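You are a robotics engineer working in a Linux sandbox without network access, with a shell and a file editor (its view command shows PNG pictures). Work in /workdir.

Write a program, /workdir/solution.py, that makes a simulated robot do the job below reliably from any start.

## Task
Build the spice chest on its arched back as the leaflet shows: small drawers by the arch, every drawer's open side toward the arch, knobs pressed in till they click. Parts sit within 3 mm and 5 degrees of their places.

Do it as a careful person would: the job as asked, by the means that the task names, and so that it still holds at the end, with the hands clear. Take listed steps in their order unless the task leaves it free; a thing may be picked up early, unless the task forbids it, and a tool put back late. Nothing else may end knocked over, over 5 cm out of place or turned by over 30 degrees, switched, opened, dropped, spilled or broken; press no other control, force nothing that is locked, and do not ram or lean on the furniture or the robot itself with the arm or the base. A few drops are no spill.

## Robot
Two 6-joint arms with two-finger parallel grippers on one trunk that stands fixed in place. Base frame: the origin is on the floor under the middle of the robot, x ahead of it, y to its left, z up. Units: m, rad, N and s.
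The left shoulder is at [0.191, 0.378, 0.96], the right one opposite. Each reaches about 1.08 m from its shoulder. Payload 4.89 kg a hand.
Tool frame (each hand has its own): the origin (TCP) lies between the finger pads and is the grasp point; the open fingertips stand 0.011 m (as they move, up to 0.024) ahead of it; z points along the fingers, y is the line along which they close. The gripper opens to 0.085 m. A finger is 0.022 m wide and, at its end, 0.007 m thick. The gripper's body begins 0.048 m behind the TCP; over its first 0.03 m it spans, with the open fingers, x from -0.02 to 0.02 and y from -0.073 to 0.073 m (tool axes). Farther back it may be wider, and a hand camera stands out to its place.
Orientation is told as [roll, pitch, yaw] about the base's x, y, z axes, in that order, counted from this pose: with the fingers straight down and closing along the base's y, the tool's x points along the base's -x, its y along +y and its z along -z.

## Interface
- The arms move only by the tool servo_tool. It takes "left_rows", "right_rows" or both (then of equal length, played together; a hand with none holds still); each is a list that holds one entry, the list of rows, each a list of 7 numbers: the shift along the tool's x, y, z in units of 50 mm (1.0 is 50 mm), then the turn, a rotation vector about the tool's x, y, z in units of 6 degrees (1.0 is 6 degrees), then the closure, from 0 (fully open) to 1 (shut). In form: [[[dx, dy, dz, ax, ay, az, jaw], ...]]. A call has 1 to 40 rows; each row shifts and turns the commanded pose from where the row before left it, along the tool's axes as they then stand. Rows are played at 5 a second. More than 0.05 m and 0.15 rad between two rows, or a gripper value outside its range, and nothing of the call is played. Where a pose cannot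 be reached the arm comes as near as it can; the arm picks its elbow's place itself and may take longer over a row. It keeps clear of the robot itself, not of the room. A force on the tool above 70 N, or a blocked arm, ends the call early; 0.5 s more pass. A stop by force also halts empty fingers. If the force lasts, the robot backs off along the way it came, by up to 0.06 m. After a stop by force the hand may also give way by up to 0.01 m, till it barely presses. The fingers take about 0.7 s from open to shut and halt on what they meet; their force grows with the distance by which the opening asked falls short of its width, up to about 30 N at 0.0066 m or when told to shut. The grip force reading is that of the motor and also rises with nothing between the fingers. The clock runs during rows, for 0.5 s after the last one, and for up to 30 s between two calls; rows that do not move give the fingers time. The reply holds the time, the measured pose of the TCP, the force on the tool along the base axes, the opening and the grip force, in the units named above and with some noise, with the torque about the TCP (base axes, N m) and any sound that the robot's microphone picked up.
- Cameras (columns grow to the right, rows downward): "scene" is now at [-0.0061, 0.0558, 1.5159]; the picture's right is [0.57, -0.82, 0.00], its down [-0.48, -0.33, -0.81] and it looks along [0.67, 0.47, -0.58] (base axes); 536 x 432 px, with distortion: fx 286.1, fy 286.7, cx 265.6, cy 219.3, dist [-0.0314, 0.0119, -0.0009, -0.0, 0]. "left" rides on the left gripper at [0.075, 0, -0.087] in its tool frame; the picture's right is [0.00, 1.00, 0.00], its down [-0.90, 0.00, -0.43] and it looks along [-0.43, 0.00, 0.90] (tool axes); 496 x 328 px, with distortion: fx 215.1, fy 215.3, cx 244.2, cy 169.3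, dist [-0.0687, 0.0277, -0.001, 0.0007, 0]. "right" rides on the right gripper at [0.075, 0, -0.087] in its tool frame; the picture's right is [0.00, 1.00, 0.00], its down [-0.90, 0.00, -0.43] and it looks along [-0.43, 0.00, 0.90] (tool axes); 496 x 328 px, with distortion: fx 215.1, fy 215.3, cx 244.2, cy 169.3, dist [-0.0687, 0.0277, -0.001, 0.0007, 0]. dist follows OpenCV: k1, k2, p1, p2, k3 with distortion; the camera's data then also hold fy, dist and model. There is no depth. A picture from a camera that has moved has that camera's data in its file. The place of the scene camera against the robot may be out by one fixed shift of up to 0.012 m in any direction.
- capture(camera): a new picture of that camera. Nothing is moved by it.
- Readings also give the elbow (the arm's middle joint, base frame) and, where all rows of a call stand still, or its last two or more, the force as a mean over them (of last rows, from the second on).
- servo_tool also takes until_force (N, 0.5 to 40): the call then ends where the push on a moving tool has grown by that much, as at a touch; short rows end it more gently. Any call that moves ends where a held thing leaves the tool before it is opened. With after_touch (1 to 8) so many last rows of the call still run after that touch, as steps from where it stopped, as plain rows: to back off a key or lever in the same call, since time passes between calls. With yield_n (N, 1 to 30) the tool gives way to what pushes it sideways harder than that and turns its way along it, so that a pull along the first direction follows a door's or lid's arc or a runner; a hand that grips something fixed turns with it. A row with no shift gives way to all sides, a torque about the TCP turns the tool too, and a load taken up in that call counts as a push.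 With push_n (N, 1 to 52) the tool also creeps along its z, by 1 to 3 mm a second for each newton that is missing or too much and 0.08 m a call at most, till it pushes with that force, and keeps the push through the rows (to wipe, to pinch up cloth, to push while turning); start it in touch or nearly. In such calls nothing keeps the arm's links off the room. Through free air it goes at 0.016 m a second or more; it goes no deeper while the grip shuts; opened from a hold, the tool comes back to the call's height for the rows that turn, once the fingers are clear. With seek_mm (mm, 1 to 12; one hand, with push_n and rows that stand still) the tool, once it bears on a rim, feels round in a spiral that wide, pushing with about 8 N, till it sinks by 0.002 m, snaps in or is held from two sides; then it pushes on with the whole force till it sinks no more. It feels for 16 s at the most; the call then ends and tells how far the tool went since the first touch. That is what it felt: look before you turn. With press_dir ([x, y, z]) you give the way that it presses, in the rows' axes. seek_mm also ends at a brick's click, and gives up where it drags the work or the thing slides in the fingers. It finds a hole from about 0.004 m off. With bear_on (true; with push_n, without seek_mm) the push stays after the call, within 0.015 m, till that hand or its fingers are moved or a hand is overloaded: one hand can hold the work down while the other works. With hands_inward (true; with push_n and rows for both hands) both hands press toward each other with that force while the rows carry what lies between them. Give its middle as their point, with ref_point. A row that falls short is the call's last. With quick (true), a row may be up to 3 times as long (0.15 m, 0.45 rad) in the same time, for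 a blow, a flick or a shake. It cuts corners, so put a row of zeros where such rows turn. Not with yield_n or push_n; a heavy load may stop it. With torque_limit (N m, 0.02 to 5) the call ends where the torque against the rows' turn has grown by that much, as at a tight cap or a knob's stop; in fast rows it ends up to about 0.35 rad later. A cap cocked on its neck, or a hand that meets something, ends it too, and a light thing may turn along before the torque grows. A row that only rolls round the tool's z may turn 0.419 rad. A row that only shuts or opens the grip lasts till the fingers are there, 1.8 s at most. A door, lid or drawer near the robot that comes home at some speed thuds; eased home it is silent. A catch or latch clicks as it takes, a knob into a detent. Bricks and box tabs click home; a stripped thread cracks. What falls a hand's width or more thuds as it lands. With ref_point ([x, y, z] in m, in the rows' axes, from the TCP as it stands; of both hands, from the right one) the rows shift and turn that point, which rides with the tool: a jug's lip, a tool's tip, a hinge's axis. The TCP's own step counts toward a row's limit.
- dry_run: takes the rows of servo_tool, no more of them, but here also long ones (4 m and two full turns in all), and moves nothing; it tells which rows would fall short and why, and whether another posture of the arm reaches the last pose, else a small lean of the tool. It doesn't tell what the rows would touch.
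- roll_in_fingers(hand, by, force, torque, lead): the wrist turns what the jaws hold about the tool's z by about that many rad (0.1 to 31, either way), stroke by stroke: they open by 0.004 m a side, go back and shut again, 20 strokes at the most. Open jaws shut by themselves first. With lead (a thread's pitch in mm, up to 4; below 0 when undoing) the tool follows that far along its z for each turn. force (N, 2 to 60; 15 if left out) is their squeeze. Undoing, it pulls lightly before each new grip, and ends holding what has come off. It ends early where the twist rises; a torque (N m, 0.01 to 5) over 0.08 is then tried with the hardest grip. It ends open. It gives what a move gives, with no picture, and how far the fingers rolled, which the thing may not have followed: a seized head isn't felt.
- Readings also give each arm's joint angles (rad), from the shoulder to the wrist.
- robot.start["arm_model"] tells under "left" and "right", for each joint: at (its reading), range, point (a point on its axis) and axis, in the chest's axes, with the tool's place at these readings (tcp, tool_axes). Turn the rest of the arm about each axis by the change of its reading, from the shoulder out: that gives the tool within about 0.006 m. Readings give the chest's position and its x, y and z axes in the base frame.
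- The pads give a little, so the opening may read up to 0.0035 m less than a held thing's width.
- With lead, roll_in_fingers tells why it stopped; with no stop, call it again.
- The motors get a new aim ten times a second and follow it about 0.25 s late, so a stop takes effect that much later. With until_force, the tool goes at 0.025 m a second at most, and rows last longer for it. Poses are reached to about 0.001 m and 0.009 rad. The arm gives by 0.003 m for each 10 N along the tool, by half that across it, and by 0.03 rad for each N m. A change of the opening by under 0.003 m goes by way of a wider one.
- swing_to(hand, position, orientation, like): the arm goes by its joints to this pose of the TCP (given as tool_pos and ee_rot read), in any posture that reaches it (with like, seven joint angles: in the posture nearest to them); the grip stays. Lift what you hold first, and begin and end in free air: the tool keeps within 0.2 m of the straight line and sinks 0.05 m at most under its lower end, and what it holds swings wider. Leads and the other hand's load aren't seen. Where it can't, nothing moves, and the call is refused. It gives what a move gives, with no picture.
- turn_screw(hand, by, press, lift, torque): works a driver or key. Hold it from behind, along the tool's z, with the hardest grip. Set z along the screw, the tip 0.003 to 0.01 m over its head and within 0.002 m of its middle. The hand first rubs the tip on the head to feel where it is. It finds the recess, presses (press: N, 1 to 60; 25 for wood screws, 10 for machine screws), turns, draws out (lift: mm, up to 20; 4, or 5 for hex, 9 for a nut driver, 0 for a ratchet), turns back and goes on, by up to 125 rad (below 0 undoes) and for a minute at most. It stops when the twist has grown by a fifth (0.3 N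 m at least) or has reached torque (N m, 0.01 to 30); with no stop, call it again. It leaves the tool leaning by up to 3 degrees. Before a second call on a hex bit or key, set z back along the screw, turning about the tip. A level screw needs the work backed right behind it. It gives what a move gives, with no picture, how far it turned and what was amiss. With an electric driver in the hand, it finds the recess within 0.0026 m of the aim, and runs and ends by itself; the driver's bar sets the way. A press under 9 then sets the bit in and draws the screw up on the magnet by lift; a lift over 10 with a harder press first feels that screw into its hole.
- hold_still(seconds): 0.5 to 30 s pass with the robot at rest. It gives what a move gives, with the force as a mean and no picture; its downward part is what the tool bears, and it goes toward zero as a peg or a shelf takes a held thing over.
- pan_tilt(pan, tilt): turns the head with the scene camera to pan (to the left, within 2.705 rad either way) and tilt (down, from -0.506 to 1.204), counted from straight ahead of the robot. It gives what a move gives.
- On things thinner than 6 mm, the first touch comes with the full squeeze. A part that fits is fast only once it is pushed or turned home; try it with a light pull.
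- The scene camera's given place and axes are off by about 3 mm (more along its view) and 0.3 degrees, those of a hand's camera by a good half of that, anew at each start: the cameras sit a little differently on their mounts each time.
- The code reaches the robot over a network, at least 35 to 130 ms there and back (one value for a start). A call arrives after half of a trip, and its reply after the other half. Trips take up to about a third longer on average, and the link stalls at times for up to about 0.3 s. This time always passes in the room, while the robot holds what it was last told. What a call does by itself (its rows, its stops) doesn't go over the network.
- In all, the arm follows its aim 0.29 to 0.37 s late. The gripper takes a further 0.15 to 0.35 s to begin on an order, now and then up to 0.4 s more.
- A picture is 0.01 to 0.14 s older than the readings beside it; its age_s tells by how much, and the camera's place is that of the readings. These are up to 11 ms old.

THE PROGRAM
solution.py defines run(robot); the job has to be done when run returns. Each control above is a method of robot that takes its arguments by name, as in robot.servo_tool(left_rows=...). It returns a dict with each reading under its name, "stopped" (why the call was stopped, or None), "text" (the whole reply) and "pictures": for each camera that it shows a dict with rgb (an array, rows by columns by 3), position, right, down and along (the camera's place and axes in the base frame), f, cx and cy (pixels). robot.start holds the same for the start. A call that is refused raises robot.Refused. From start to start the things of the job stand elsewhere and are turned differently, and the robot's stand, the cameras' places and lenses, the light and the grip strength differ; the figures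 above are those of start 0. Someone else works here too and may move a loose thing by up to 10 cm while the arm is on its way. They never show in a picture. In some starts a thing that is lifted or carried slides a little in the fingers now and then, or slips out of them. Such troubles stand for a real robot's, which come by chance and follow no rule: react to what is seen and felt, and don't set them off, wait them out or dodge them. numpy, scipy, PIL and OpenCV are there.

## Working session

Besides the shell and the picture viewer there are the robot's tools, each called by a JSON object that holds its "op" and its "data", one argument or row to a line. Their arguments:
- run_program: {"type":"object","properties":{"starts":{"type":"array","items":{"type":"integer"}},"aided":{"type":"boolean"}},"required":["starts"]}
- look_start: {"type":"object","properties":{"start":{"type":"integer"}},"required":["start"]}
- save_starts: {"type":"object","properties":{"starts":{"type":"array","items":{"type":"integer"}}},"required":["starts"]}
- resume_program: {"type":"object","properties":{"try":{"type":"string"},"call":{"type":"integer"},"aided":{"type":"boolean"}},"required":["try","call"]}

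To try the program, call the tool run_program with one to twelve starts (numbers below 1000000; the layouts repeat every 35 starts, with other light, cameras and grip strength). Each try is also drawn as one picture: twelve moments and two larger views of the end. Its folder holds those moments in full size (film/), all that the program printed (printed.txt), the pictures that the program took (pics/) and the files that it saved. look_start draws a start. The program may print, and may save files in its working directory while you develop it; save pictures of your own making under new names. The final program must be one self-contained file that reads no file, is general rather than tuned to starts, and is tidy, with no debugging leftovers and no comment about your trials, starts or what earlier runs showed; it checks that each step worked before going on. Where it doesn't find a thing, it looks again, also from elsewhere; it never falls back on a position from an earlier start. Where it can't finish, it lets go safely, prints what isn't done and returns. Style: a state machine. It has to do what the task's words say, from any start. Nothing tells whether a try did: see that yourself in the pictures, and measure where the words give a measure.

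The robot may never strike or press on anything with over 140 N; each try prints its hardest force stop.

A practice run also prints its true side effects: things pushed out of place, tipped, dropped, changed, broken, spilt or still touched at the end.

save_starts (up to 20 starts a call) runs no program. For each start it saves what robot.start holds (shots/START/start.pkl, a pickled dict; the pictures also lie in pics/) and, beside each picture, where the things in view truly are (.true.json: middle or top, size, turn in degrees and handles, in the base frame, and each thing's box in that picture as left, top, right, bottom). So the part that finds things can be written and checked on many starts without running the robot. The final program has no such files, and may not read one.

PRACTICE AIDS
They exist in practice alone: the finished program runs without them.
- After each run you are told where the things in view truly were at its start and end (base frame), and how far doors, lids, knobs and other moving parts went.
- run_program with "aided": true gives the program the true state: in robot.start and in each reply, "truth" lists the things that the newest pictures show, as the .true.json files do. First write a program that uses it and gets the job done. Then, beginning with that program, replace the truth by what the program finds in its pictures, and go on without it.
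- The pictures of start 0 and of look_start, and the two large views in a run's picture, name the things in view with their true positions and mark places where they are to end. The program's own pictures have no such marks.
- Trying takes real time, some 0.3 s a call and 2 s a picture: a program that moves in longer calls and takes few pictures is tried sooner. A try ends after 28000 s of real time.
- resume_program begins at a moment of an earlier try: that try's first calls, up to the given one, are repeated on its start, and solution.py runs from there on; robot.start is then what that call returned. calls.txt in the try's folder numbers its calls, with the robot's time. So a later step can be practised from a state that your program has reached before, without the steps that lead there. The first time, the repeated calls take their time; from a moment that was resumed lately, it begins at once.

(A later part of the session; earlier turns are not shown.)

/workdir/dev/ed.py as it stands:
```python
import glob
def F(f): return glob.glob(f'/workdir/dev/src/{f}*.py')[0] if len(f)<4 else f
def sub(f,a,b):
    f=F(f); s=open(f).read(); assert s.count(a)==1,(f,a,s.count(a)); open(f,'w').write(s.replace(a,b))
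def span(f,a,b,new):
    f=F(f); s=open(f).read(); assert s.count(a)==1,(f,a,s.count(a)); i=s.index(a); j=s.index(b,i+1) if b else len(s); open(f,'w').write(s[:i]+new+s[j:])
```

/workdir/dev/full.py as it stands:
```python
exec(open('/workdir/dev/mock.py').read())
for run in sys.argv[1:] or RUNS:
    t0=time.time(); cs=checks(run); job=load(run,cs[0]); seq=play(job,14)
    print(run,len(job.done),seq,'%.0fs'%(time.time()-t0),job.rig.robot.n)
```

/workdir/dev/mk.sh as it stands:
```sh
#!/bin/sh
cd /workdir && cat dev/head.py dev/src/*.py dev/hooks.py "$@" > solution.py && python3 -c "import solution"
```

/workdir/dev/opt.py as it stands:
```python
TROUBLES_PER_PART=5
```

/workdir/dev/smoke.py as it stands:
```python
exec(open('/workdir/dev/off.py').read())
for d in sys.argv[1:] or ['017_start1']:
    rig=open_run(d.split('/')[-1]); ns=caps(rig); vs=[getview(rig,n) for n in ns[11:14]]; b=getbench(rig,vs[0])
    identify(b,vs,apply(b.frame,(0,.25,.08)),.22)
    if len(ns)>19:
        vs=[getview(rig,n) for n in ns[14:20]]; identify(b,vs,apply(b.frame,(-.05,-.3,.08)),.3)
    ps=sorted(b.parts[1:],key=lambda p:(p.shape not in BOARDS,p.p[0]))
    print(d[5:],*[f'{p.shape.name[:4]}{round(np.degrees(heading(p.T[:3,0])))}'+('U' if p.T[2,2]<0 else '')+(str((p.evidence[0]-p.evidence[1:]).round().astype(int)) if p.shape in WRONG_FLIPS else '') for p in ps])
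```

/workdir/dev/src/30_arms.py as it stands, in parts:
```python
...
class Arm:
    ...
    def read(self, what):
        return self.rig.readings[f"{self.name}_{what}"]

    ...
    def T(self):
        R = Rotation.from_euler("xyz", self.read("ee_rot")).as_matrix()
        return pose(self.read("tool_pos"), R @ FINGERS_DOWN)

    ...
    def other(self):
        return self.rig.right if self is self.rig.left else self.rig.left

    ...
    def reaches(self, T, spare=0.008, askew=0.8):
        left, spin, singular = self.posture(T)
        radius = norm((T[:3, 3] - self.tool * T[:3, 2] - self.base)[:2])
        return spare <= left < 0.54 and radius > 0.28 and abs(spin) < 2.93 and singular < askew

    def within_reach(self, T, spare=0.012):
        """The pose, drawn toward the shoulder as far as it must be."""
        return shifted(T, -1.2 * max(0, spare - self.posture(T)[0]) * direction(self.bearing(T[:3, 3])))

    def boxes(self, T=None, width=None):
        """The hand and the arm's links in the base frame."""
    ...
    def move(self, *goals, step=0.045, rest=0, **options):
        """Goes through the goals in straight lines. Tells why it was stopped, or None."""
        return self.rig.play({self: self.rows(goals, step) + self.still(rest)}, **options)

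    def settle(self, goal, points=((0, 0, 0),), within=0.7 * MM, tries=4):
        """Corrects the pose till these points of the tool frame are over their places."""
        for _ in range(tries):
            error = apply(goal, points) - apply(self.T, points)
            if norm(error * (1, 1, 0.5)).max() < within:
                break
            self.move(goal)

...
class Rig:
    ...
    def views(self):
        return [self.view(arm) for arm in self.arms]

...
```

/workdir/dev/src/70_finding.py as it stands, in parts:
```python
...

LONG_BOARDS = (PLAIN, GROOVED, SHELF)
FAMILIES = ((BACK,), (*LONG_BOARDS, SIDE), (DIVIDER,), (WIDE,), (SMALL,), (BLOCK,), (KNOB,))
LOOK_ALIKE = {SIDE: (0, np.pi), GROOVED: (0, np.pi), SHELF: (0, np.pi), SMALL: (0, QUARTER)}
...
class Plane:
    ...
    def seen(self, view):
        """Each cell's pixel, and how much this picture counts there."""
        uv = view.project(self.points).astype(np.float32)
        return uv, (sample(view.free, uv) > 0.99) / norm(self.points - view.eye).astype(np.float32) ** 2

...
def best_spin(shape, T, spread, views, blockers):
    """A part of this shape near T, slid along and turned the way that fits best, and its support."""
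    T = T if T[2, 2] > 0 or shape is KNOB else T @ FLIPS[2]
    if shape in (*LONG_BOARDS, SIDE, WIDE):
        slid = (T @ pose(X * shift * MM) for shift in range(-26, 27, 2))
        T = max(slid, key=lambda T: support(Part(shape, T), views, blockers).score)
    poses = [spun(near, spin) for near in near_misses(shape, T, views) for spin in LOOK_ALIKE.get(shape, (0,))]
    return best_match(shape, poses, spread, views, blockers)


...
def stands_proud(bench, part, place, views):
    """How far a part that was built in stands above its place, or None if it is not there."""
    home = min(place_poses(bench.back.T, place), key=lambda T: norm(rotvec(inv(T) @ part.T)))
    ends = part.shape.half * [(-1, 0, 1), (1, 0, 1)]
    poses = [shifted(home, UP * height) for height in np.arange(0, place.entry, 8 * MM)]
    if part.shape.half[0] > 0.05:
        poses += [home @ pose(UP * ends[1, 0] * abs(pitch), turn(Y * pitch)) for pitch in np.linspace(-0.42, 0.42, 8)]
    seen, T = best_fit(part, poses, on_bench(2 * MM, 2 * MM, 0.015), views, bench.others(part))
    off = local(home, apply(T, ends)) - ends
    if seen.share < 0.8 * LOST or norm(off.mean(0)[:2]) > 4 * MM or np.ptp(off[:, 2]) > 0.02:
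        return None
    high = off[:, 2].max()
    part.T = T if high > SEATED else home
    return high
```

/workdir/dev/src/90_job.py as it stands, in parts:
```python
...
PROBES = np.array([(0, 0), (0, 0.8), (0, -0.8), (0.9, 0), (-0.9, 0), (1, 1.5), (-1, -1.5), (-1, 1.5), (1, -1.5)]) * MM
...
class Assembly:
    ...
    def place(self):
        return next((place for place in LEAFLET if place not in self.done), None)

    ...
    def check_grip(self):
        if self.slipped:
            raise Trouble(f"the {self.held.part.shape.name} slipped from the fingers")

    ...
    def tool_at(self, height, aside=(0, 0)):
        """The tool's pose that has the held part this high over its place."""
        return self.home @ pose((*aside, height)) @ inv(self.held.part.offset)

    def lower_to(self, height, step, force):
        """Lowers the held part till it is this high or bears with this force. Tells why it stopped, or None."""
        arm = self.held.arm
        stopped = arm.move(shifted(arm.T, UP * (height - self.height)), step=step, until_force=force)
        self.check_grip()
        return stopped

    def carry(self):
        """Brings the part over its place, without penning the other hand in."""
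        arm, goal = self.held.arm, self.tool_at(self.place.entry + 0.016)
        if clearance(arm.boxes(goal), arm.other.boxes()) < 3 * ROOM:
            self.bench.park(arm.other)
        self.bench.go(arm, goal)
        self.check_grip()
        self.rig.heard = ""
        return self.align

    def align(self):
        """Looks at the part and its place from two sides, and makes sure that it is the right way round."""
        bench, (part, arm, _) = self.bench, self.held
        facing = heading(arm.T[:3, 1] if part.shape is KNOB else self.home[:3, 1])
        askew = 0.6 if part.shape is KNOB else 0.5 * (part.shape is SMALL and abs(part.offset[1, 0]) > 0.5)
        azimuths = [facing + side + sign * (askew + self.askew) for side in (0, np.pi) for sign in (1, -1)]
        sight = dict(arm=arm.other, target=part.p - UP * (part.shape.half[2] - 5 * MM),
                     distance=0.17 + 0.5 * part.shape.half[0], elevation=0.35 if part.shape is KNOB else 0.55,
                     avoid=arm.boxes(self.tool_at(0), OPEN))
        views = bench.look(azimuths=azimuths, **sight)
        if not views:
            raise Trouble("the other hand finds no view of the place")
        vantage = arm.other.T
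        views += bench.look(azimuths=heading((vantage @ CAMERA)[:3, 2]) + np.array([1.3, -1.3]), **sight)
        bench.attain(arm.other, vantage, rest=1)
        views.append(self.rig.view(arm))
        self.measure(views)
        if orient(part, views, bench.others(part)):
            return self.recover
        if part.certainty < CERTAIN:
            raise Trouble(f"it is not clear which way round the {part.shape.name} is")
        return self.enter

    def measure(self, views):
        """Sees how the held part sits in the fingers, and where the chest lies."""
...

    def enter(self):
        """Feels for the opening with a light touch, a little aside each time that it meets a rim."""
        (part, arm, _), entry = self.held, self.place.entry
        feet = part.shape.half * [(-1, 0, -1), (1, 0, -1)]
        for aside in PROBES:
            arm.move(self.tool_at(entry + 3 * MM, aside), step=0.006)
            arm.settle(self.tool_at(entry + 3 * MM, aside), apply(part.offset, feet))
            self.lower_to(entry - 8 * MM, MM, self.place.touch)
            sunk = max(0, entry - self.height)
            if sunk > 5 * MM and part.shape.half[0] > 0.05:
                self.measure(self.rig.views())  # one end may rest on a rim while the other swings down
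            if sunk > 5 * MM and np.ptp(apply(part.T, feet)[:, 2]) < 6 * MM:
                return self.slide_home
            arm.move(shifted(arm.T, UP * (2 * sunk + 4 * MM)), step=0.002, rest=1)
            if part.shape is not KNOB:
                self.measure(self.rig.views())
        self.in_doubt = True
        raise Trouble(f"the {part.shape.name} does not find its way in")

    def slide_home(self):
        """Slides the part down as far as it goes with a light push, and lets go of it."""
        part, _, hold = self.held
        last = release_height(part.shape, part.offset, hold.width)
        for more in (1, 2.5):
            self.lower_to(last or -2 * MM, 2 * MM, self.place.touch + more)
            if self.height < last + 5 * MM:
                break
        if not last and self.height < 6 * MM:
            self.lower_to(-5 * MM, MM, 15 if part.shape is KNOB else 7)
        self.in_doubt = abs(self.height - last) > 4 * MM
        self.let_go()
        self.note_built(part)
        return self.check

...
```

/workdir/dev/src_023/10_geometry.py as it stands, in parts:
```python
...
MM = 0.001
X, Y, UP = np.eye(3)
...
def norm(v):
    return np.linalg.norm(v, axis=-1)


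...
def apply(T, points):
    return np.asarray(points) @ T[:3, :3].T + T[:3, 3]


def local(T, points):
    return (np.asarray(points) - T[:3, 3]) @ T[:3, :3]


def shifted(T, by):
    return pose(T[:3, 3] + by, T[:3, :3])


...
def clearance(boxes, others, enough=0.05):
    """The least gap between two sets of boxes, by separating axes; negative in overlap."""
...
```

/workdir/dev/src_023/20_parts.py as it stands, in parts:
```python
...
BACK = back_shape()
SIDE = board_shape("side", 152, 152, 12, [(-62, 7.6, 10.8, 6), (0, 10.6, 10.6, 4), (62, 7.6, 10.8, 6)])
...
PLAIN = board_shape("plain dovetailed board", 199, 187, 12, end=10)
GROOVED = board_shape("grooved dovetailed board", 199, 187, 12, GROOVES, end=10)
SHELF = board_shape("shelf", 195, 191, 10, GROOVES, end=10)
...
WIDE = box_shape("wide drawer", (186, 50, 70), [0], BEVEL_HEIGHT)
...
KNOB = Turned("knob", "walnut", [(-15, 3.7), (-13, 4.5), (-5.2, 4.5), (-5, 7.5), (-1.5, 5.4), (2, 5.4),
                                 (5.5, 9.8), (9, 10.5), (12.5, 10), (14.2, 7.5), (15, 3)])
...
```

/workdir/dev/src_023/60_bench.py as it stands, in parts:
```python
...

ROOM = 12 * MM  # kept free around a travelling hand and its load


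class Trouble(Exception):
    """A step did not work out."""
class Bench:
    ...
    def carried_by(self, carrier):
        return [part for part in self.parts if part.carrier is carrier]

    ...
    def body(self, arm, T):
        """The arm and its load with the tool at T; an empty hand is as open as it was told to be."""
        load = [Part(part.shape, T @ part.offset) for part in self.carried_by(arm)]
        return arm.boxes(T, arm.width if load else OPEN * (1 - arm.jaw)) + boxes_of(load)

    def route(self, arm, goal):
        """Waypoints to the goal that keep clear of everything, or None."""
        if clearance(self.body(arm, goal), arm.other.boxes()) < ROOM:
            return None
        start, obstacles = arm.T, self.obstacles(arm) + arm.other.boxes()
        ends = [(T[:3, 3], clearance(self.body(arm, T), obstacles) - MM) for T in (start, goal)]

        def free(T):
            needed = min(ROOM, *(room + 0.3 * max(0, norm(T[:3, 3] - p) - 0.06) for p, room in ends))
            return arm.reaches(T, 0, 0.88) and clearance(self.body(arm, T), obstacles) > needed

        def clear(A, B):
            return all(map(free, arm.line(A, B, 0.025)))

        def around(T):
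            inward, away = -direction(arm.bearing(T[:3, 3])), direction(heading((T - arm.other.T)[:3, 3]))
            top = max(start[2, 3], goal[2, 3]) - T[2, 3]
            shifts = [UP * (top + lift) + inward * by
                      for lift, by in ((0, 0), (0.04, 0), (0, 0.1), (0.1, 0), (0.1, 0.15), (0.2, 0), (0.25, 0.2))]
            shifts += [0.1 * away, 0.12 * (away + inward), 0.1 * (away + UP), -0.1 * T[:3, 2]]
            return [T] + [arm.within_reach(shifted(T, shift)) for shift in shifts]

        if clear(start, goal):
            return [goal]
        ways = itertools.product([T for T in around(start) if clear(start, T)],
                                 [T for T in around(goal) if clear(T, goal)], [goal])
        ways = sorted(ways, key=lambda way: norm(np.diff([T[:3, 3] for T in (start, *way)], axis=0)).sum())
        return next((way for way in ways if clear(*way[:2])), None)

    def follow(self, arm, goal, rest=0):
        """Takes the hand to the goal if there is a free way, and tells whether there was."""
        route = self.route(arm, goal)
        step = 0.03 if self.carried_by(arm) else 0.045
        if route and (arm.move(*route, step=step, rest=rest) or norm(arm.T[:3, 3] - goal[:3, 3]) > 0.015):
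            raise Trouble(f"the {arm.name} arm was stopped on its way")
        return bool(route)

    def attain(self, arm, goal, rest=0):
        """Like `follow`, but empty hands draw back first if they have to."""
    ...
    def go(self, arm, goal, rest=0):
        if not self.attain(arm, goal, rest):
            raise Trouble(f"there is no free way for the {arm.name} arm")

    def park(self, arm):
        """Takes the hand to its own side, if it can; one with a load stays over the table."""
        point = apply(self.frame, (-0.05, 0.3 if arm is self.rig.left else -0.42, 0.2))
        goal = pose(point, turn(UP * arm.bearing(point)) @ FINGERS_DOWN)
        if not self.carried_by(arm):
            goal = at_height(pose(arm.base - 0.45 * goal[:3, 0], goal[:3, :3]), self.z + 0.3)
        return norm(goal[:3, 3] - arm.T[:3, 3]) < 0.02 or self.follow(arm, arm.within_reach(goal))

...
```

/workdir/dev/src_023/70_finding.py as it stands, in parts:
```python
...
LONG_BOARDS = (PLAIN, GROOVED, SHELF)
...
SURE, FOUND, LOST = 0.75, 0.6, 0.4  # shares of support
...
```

```bash
cd /workdir && cat > /tmp/e.py <<'E'
exec(open('dev/ed.py').read())
sub('70',"LONG_BOARDS = (PLAIN, GROOVED, SHELF)\nFAMILIES = ((BACK,), (*LONG_BOARDS, SIDE),","LONG_BOARDS = (PLAIN, GROOVED, SHELF, SIDE)\nFAMILIES = ((BACK,), LONG_BOARDS,")
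sub('70',"    if shape in (*LONG_BOARDS, SIDE, WIDE):","    if shape in (*LONG_BOARDS, WIDE):")
sub('70',"if seen.share < 0.8 * LOST or norm(off.mean(0)[:2]) > 4 * MM or np.ptp(off[:, 2]) > 0.02:",
 "aside = np.abs(off.mean(0)) - 0.04 * part.shape.half\n    if seen.share < LOST or aside[:2].max() > 3.5 * MM or np.ptp(off[:, 2]) > 0.02:")
span('60','    def route(','        def clear(A, B):','''    def route(self, arm, goal, room):
        """Waypoints to the goal that keep this far from everything, as soon as the ends allow; or None."""
        if clearance(self.body(arm, goal), arm.other.boxes()) < ROOM:
            return None
        start, obstacles = arm.T, self.obstacles(arm) + arm.other.boxes()
        ends = [(T[:3, 3], clearance(self.body(arm, T), obstacles) - MM) for T in (start, goal)]

        def free(T):
            needed = min(room, *(gap + 0.3 * max(0, norm(T[:3, 3] - p) - 0.06) for p, gap in ends))
            return arm.reaches(T, 0, 0.88) and clearance(self.body(arm, T), obstacles) > needed

''')
span('60','        route = self.route(arm, goal)','        return bool(route)','''        load = self.carried_by(arm)
        route = (load and self.route(arm, goal, ROOM + SAG)) or self.route(arm, goal, ROOM)
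        if route:
            stopped = arm.move(*route, step=0.03 if load else 0.045, rest=rest)
            if stopped or norm(arm.T[:3, 3] - goal[:3, 3]) > 0.015:
                raise Trouble(f"the {arm.name} arm stopped on its way: {stopped or 'it fell short'}")
''')
sub('60',"""its load

""","""its load
SAG = 25 * MM  # by which a load that slides in the fingers may come to hang lower

""")
span('90','    def carry(','    def align(','''    def carry(self):
        """Brings the part down over its place, without penning the other hand in."""
        arm, goal = self.held.arm, self.tool_at(self.place.entry + 0.016)
        if clearance(arm.boxes(goal), arm.other.boxes()) < 3 * ROOM:
            self.bench.park(arm.other)
        if self.bench.attain(arm, arm.within_reach(shifted(goal, UP * SAG), 0.006)):
            arm.move(goal, step=0.005, until_force=4)
        else:
            self.bench.go(arm, goal)
        self.check_grip()
        self.rig.heard = ""
        return self.align

''')
span('90','    def enter(','    def slide_home(','''    def enter(self):
        """Feels for the opening with a light touch, a little aside each time that it meets a rim."""
        (part, arm, _), entry = self.held, self.place.entry
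        feet = part.shape.half * [(-1, 0, -1), (1, 0, -1)]
        for aside in PROBES:
            poised = self.tool_at(entry + 3 * MM, aside)
            too_low = (apply(poised @ part.offset, feet) - apply(part.T, feet))[:, 2].max(initial=0)
            arm.move(shifted(arm.T, UP * too_low), poised, step=0.006)
            arm.settle(poised, apply(part.offset, feet))
            self.lower_to(entry - 8 * MM, MM, self.place.touch)
            sunk = max(0, entry - self.height)
            if sunk > 5 * MM and part.shape.half[0] > 0.05:
                self.measure(self.rig.views())  # one end may rest on a rim while the other swings down
            off = local(self.home, apply(part.T, feet)) - feet
            if sunk > 5 * MM and np.ptp(off[:, 2]) < 6 * MM and norm(off[:, :2]).max() < 5 * MM:
                return self.slide_home
            arm.move(shifted(arm.T, UP * (2 * sunk + 4 * MM)), step=0.002, rest=1)
            if part.shape is not KNOB:
                self.measure(self.rig.views())
        self.in_doubt = True
        raise Trouble(f"the {part.shape.name} does not find its way in")

''')
E
python3 /tmp/e.py; grep -n "route(" dev/*.py dev/src/*.py | head; cat dev/mock.py; grep -h "left the tool" runs/023*/log.txt | head -3
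```

```text
dev/src/60_bench.py:77:    def route(self, arm, goal, room):
dev/src/60_bench.py:109:        route = (load and self.route(arm, goal, ROOM + SAG)) or self.route(arm, goal, ROOM)
"""kinematic mock: runs the state machine from saved benches with perfect perception"""
exec(open('/workdir/dev/off.py').read())
import traceback,builtins
class Mock:
    class Refused(Exception): pass
    def __init__(s,start): s.start=start; s.r=dict(start); s.n=0
    def servo_tool(s,until_force=None,**k):
        s.n+=1; r=dict(s.r); r['stopped']=None; r['heard']='snap'
        for arm in s.job.rig.arms:
            rows=k.get(arm.name+'_rows')
            if not rows: continue
            T=arm.T
            for row in rows[0]:
                assert norm(np.array(row[:3]))<=1.0001 and norm(np.array(row[3:6]))*ROW_TURN<=.15,row
                T=T@pose(np.array(row[:3])*ROW_SHIFT,turn(np.array(row[3:6])*ROW_TURN))
            g=s.job.held if s.job.held and s.job.held.arm is arm else s.job.grip
            if until_force and s.job.held and s.job.seat is not None and s.state=='slide_home':
                T=shifted(T,UP*max(0,s.job.home[2,3]-(T@g.part.offset)[2,3]))
            r[arm.name+'_tool_pos']=T[:3,3]; r[arm.name+'_ee_rot']=Rotation.from_matrix(T[:3,:3]@FINGERS_DOWN).as_euler('xyz')
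            r[arm.name+'_gripper_width']=g.hold.width if rows[0][-1][6]==1 and g and g.arm is arm else OPEN*(1-rows[0][-1][6])
        s.r=r; return r
Rig.view=lambda s,arm=None:None
Assembly.last_look=lambda s,v:None
Assembly.measure=lambda s,v:None
def orient(p,*a): p.evidence[0]=9999; return False
fit_chest=find_chest=lambda *a,**k:Support(1,100)
def stands_proud(b,part,place,v): part.offset=at_height(part.offset,place.z); return 0
def survey(s):
    for p in s.lost: p.T=s.goal; s.bench.parts.append(p)
    s.lost=[]; return s.choose
Assembly.survey=survey
def load(run,n):
    d=rundir(run); c=pickle.load(open(f'{d}/c{n:03d}.pkl','rb')); m=Mock({**pickle.load(open(d+'/first.pkl','rb')),**c['last']}); job=Assembly(m); m.job=job
    class V: pass
    V.d=c; job.bench=b=getbench(job.rig,V); job.within_reach=True
    for pl in LEAFLET:
        for p in b.built:
            if p.shape is pl.shape and norm(p.offset[:2,3]-(pl.x,pl.y))<.01: job.done[pl]=p; job.seated.add(p); p.offset=at_height(p.offset,pl.z)
    return job
def checks(run):
    """capture numbers just after each part was built"""
    L=open(rundir(run)+'/log.txt').read().split('\n')
    return [int(L[i+1].split()[0][1:]) for i,l in enumerate(L) if l.startswith('>> check')]
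def play(job,count=1):
    k=len(job.done); st=job.choose; seq=[]
    steps=0
    while len(job.done)<k+count and steps<40*count and st:
        steps+=1
        if os.environ.get('V'): builtins.print(st.__name__,job.place and job.place.shape.name,'%.0f'%time.process_time(),flush=True)
        job.rig.robot.state=st.__name__
        if st.__name__ in('hand_over','set_down','draw_near'): seq.append(st.__name__)
        try: st=st()
        except Trouble as t: seq.append(f'!{st.__name__}:{t}'); break
    return seq
RUNS=['018_start%d'%s for s in(1,2,5,15,17,19)]
  #313 t576.2 r846 Rx15 [0.7155,-0.174,0.8975] [0.0,-0.004,-0.569] F[0.5,-0.5,-0.4] w0.0  stopped in row 11 (right hand): the held thing left the tool; the commanded pose is now the measured one 
  #410 t711.8 r1010 Rx16 [0.8354,-0.1238,0.887] [-0.004,0.005,-0.005] F[1.2,-0.4,-0.6] w0.0  stopped in row 9 (right hand): the held thing left the tool; the commanded pose is now the measured one 
  #300 t501.2 r730 Lx18 [0.7965,0.088,0.959] [-0.073,-0.743,-1.894] F[-0.7,-0.8,1.2] w0.0852  stopped in row 3 (right hand): the held thing left the tool; the commanded pose is now the measured one 
```

```bash
cd /workdir && (python3 dev/mc.py board 100 > /tmp/mcb.txt &  python3 dev/mc.py drawer 60 > /tmp/mcd.txt; wait); cut -c1-200 /tmp/mcb.txt | tail -40; tail -1 /tmp/mcb.txt; tail -12 /tmp/mcd.txt
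```

```text
18 018_start1 6 divider (934.6 56.6 743.5) yaw 3.93 tilt 90.00 ['!select:there is no way to grip the divider'] 0s
36 018_start1 3 grooved  (828.1 192.7 761.5) yaw -96.40 tilt 90.00 ['!select:there is no way to grip the grooved dovetailed board'] 0s
40 018_start17 3 grooved  (821.6 249.2 761.3) yaw -77.36 tilt 90.00 ['!select:there is no way to grip the grooved dovetailed board'] 0s
62 018_start5 5 divider (819.1 183.4 759.7) yaw -9.48 tilt 90.00 ['!select:there is no way to grip the divider'] 0s
64 018_start17 2 plain do (783.3 252.8 761.3) yaw -81.74 tilt 90.00 ['!select:there is no way to grip the plain dovetailed board'] 0s
79 018_start2 6 divider (979.0 229.9 759.5) yaw 150.40 tilt 90.00 ['!select:there is no way to grip the divider'] 0s
95 018_start19 3 grooved  (754.1 106.2 754.9) yaw 145.93 tilt 90.00 ['!select:there is no way to grip the grooved dovetailed board'] 1s
Counter({'hand_over': 93, '!select:there is no way to grip the divi': 3, '!select:there is no way to grip the groo': 3, '!select:there is no way to grip the plai': 1}) 80.59207725524902
Counter({'hand_over': 93, '!select:there is no way to grip the divi': 3, '!select:there is no way to grip the groo': 3, '!select:there is no way to grip the plai': 1}) 80.59207725524902
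Counter({'hand_over': 59, '': 1}) 88.02237510681152
```

```bash
cd /workdir && (python3 dev/full.py | tail -7 &  python3 dev/smoke.py runs/018_start1 | tail -5; wait); python3 dev/whole.py 2 runs/023* | tail -12; sh dev/mk.sh dev/trace.py dev/opt.py && cp -r dev/src dev/src_024
```

```text
018_start1 side90[86 14 72] side90[91 12 79] plai90 groo90[60  0 60] shel-90[24  0 24] divi90 divi89 smal-70[137 128   1] wide-98[308 302   0] smal85[124 124   0] smal-81[120  73  21] knob88
018_start1 15 [] 9s 231
018_start2 15 [] 7s 228
018_start5 15 [] 6s 230
018_start15 13 [] 7s 195
018_start17 14 [] 7s 212
018_start19 15 [] 7s 226
023_start34 1 ok [-135.  -15.] ['draw_near'] 9s
023_start34 2 ok [-75. -30.] ['draw_near'] 9s
023_start38 1 ok [-120.  -45.] ['set_down', 'draw_near'] 7s
023_start38 2 ok [-105.  -45.] ['set_down', 'draw_near'] 7s
023_start42 1 ok [-45.  15.] ['draw_near', 'set_down'] 11s
023_start42 2 ok [0. 0.] ['set_down'] 10s
023_start45 1 ok [-105.  -30.] ['draw_near'] 8s
023_start45 2 ok [ 15. -15.] ['draw_near'] 8s
023_start47 1 ok [-75. -15.] ['draw_near'] 7s
023_start47 2 ok [-15. -30.] ['draw_near'] 7s
023_start55 1 ok [-180.  -15.] ['set_down', 'draw_near'] 8s
023_start55 2 ok [-165.  -30.] ['set_down', 'draw_near'] 7s
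```

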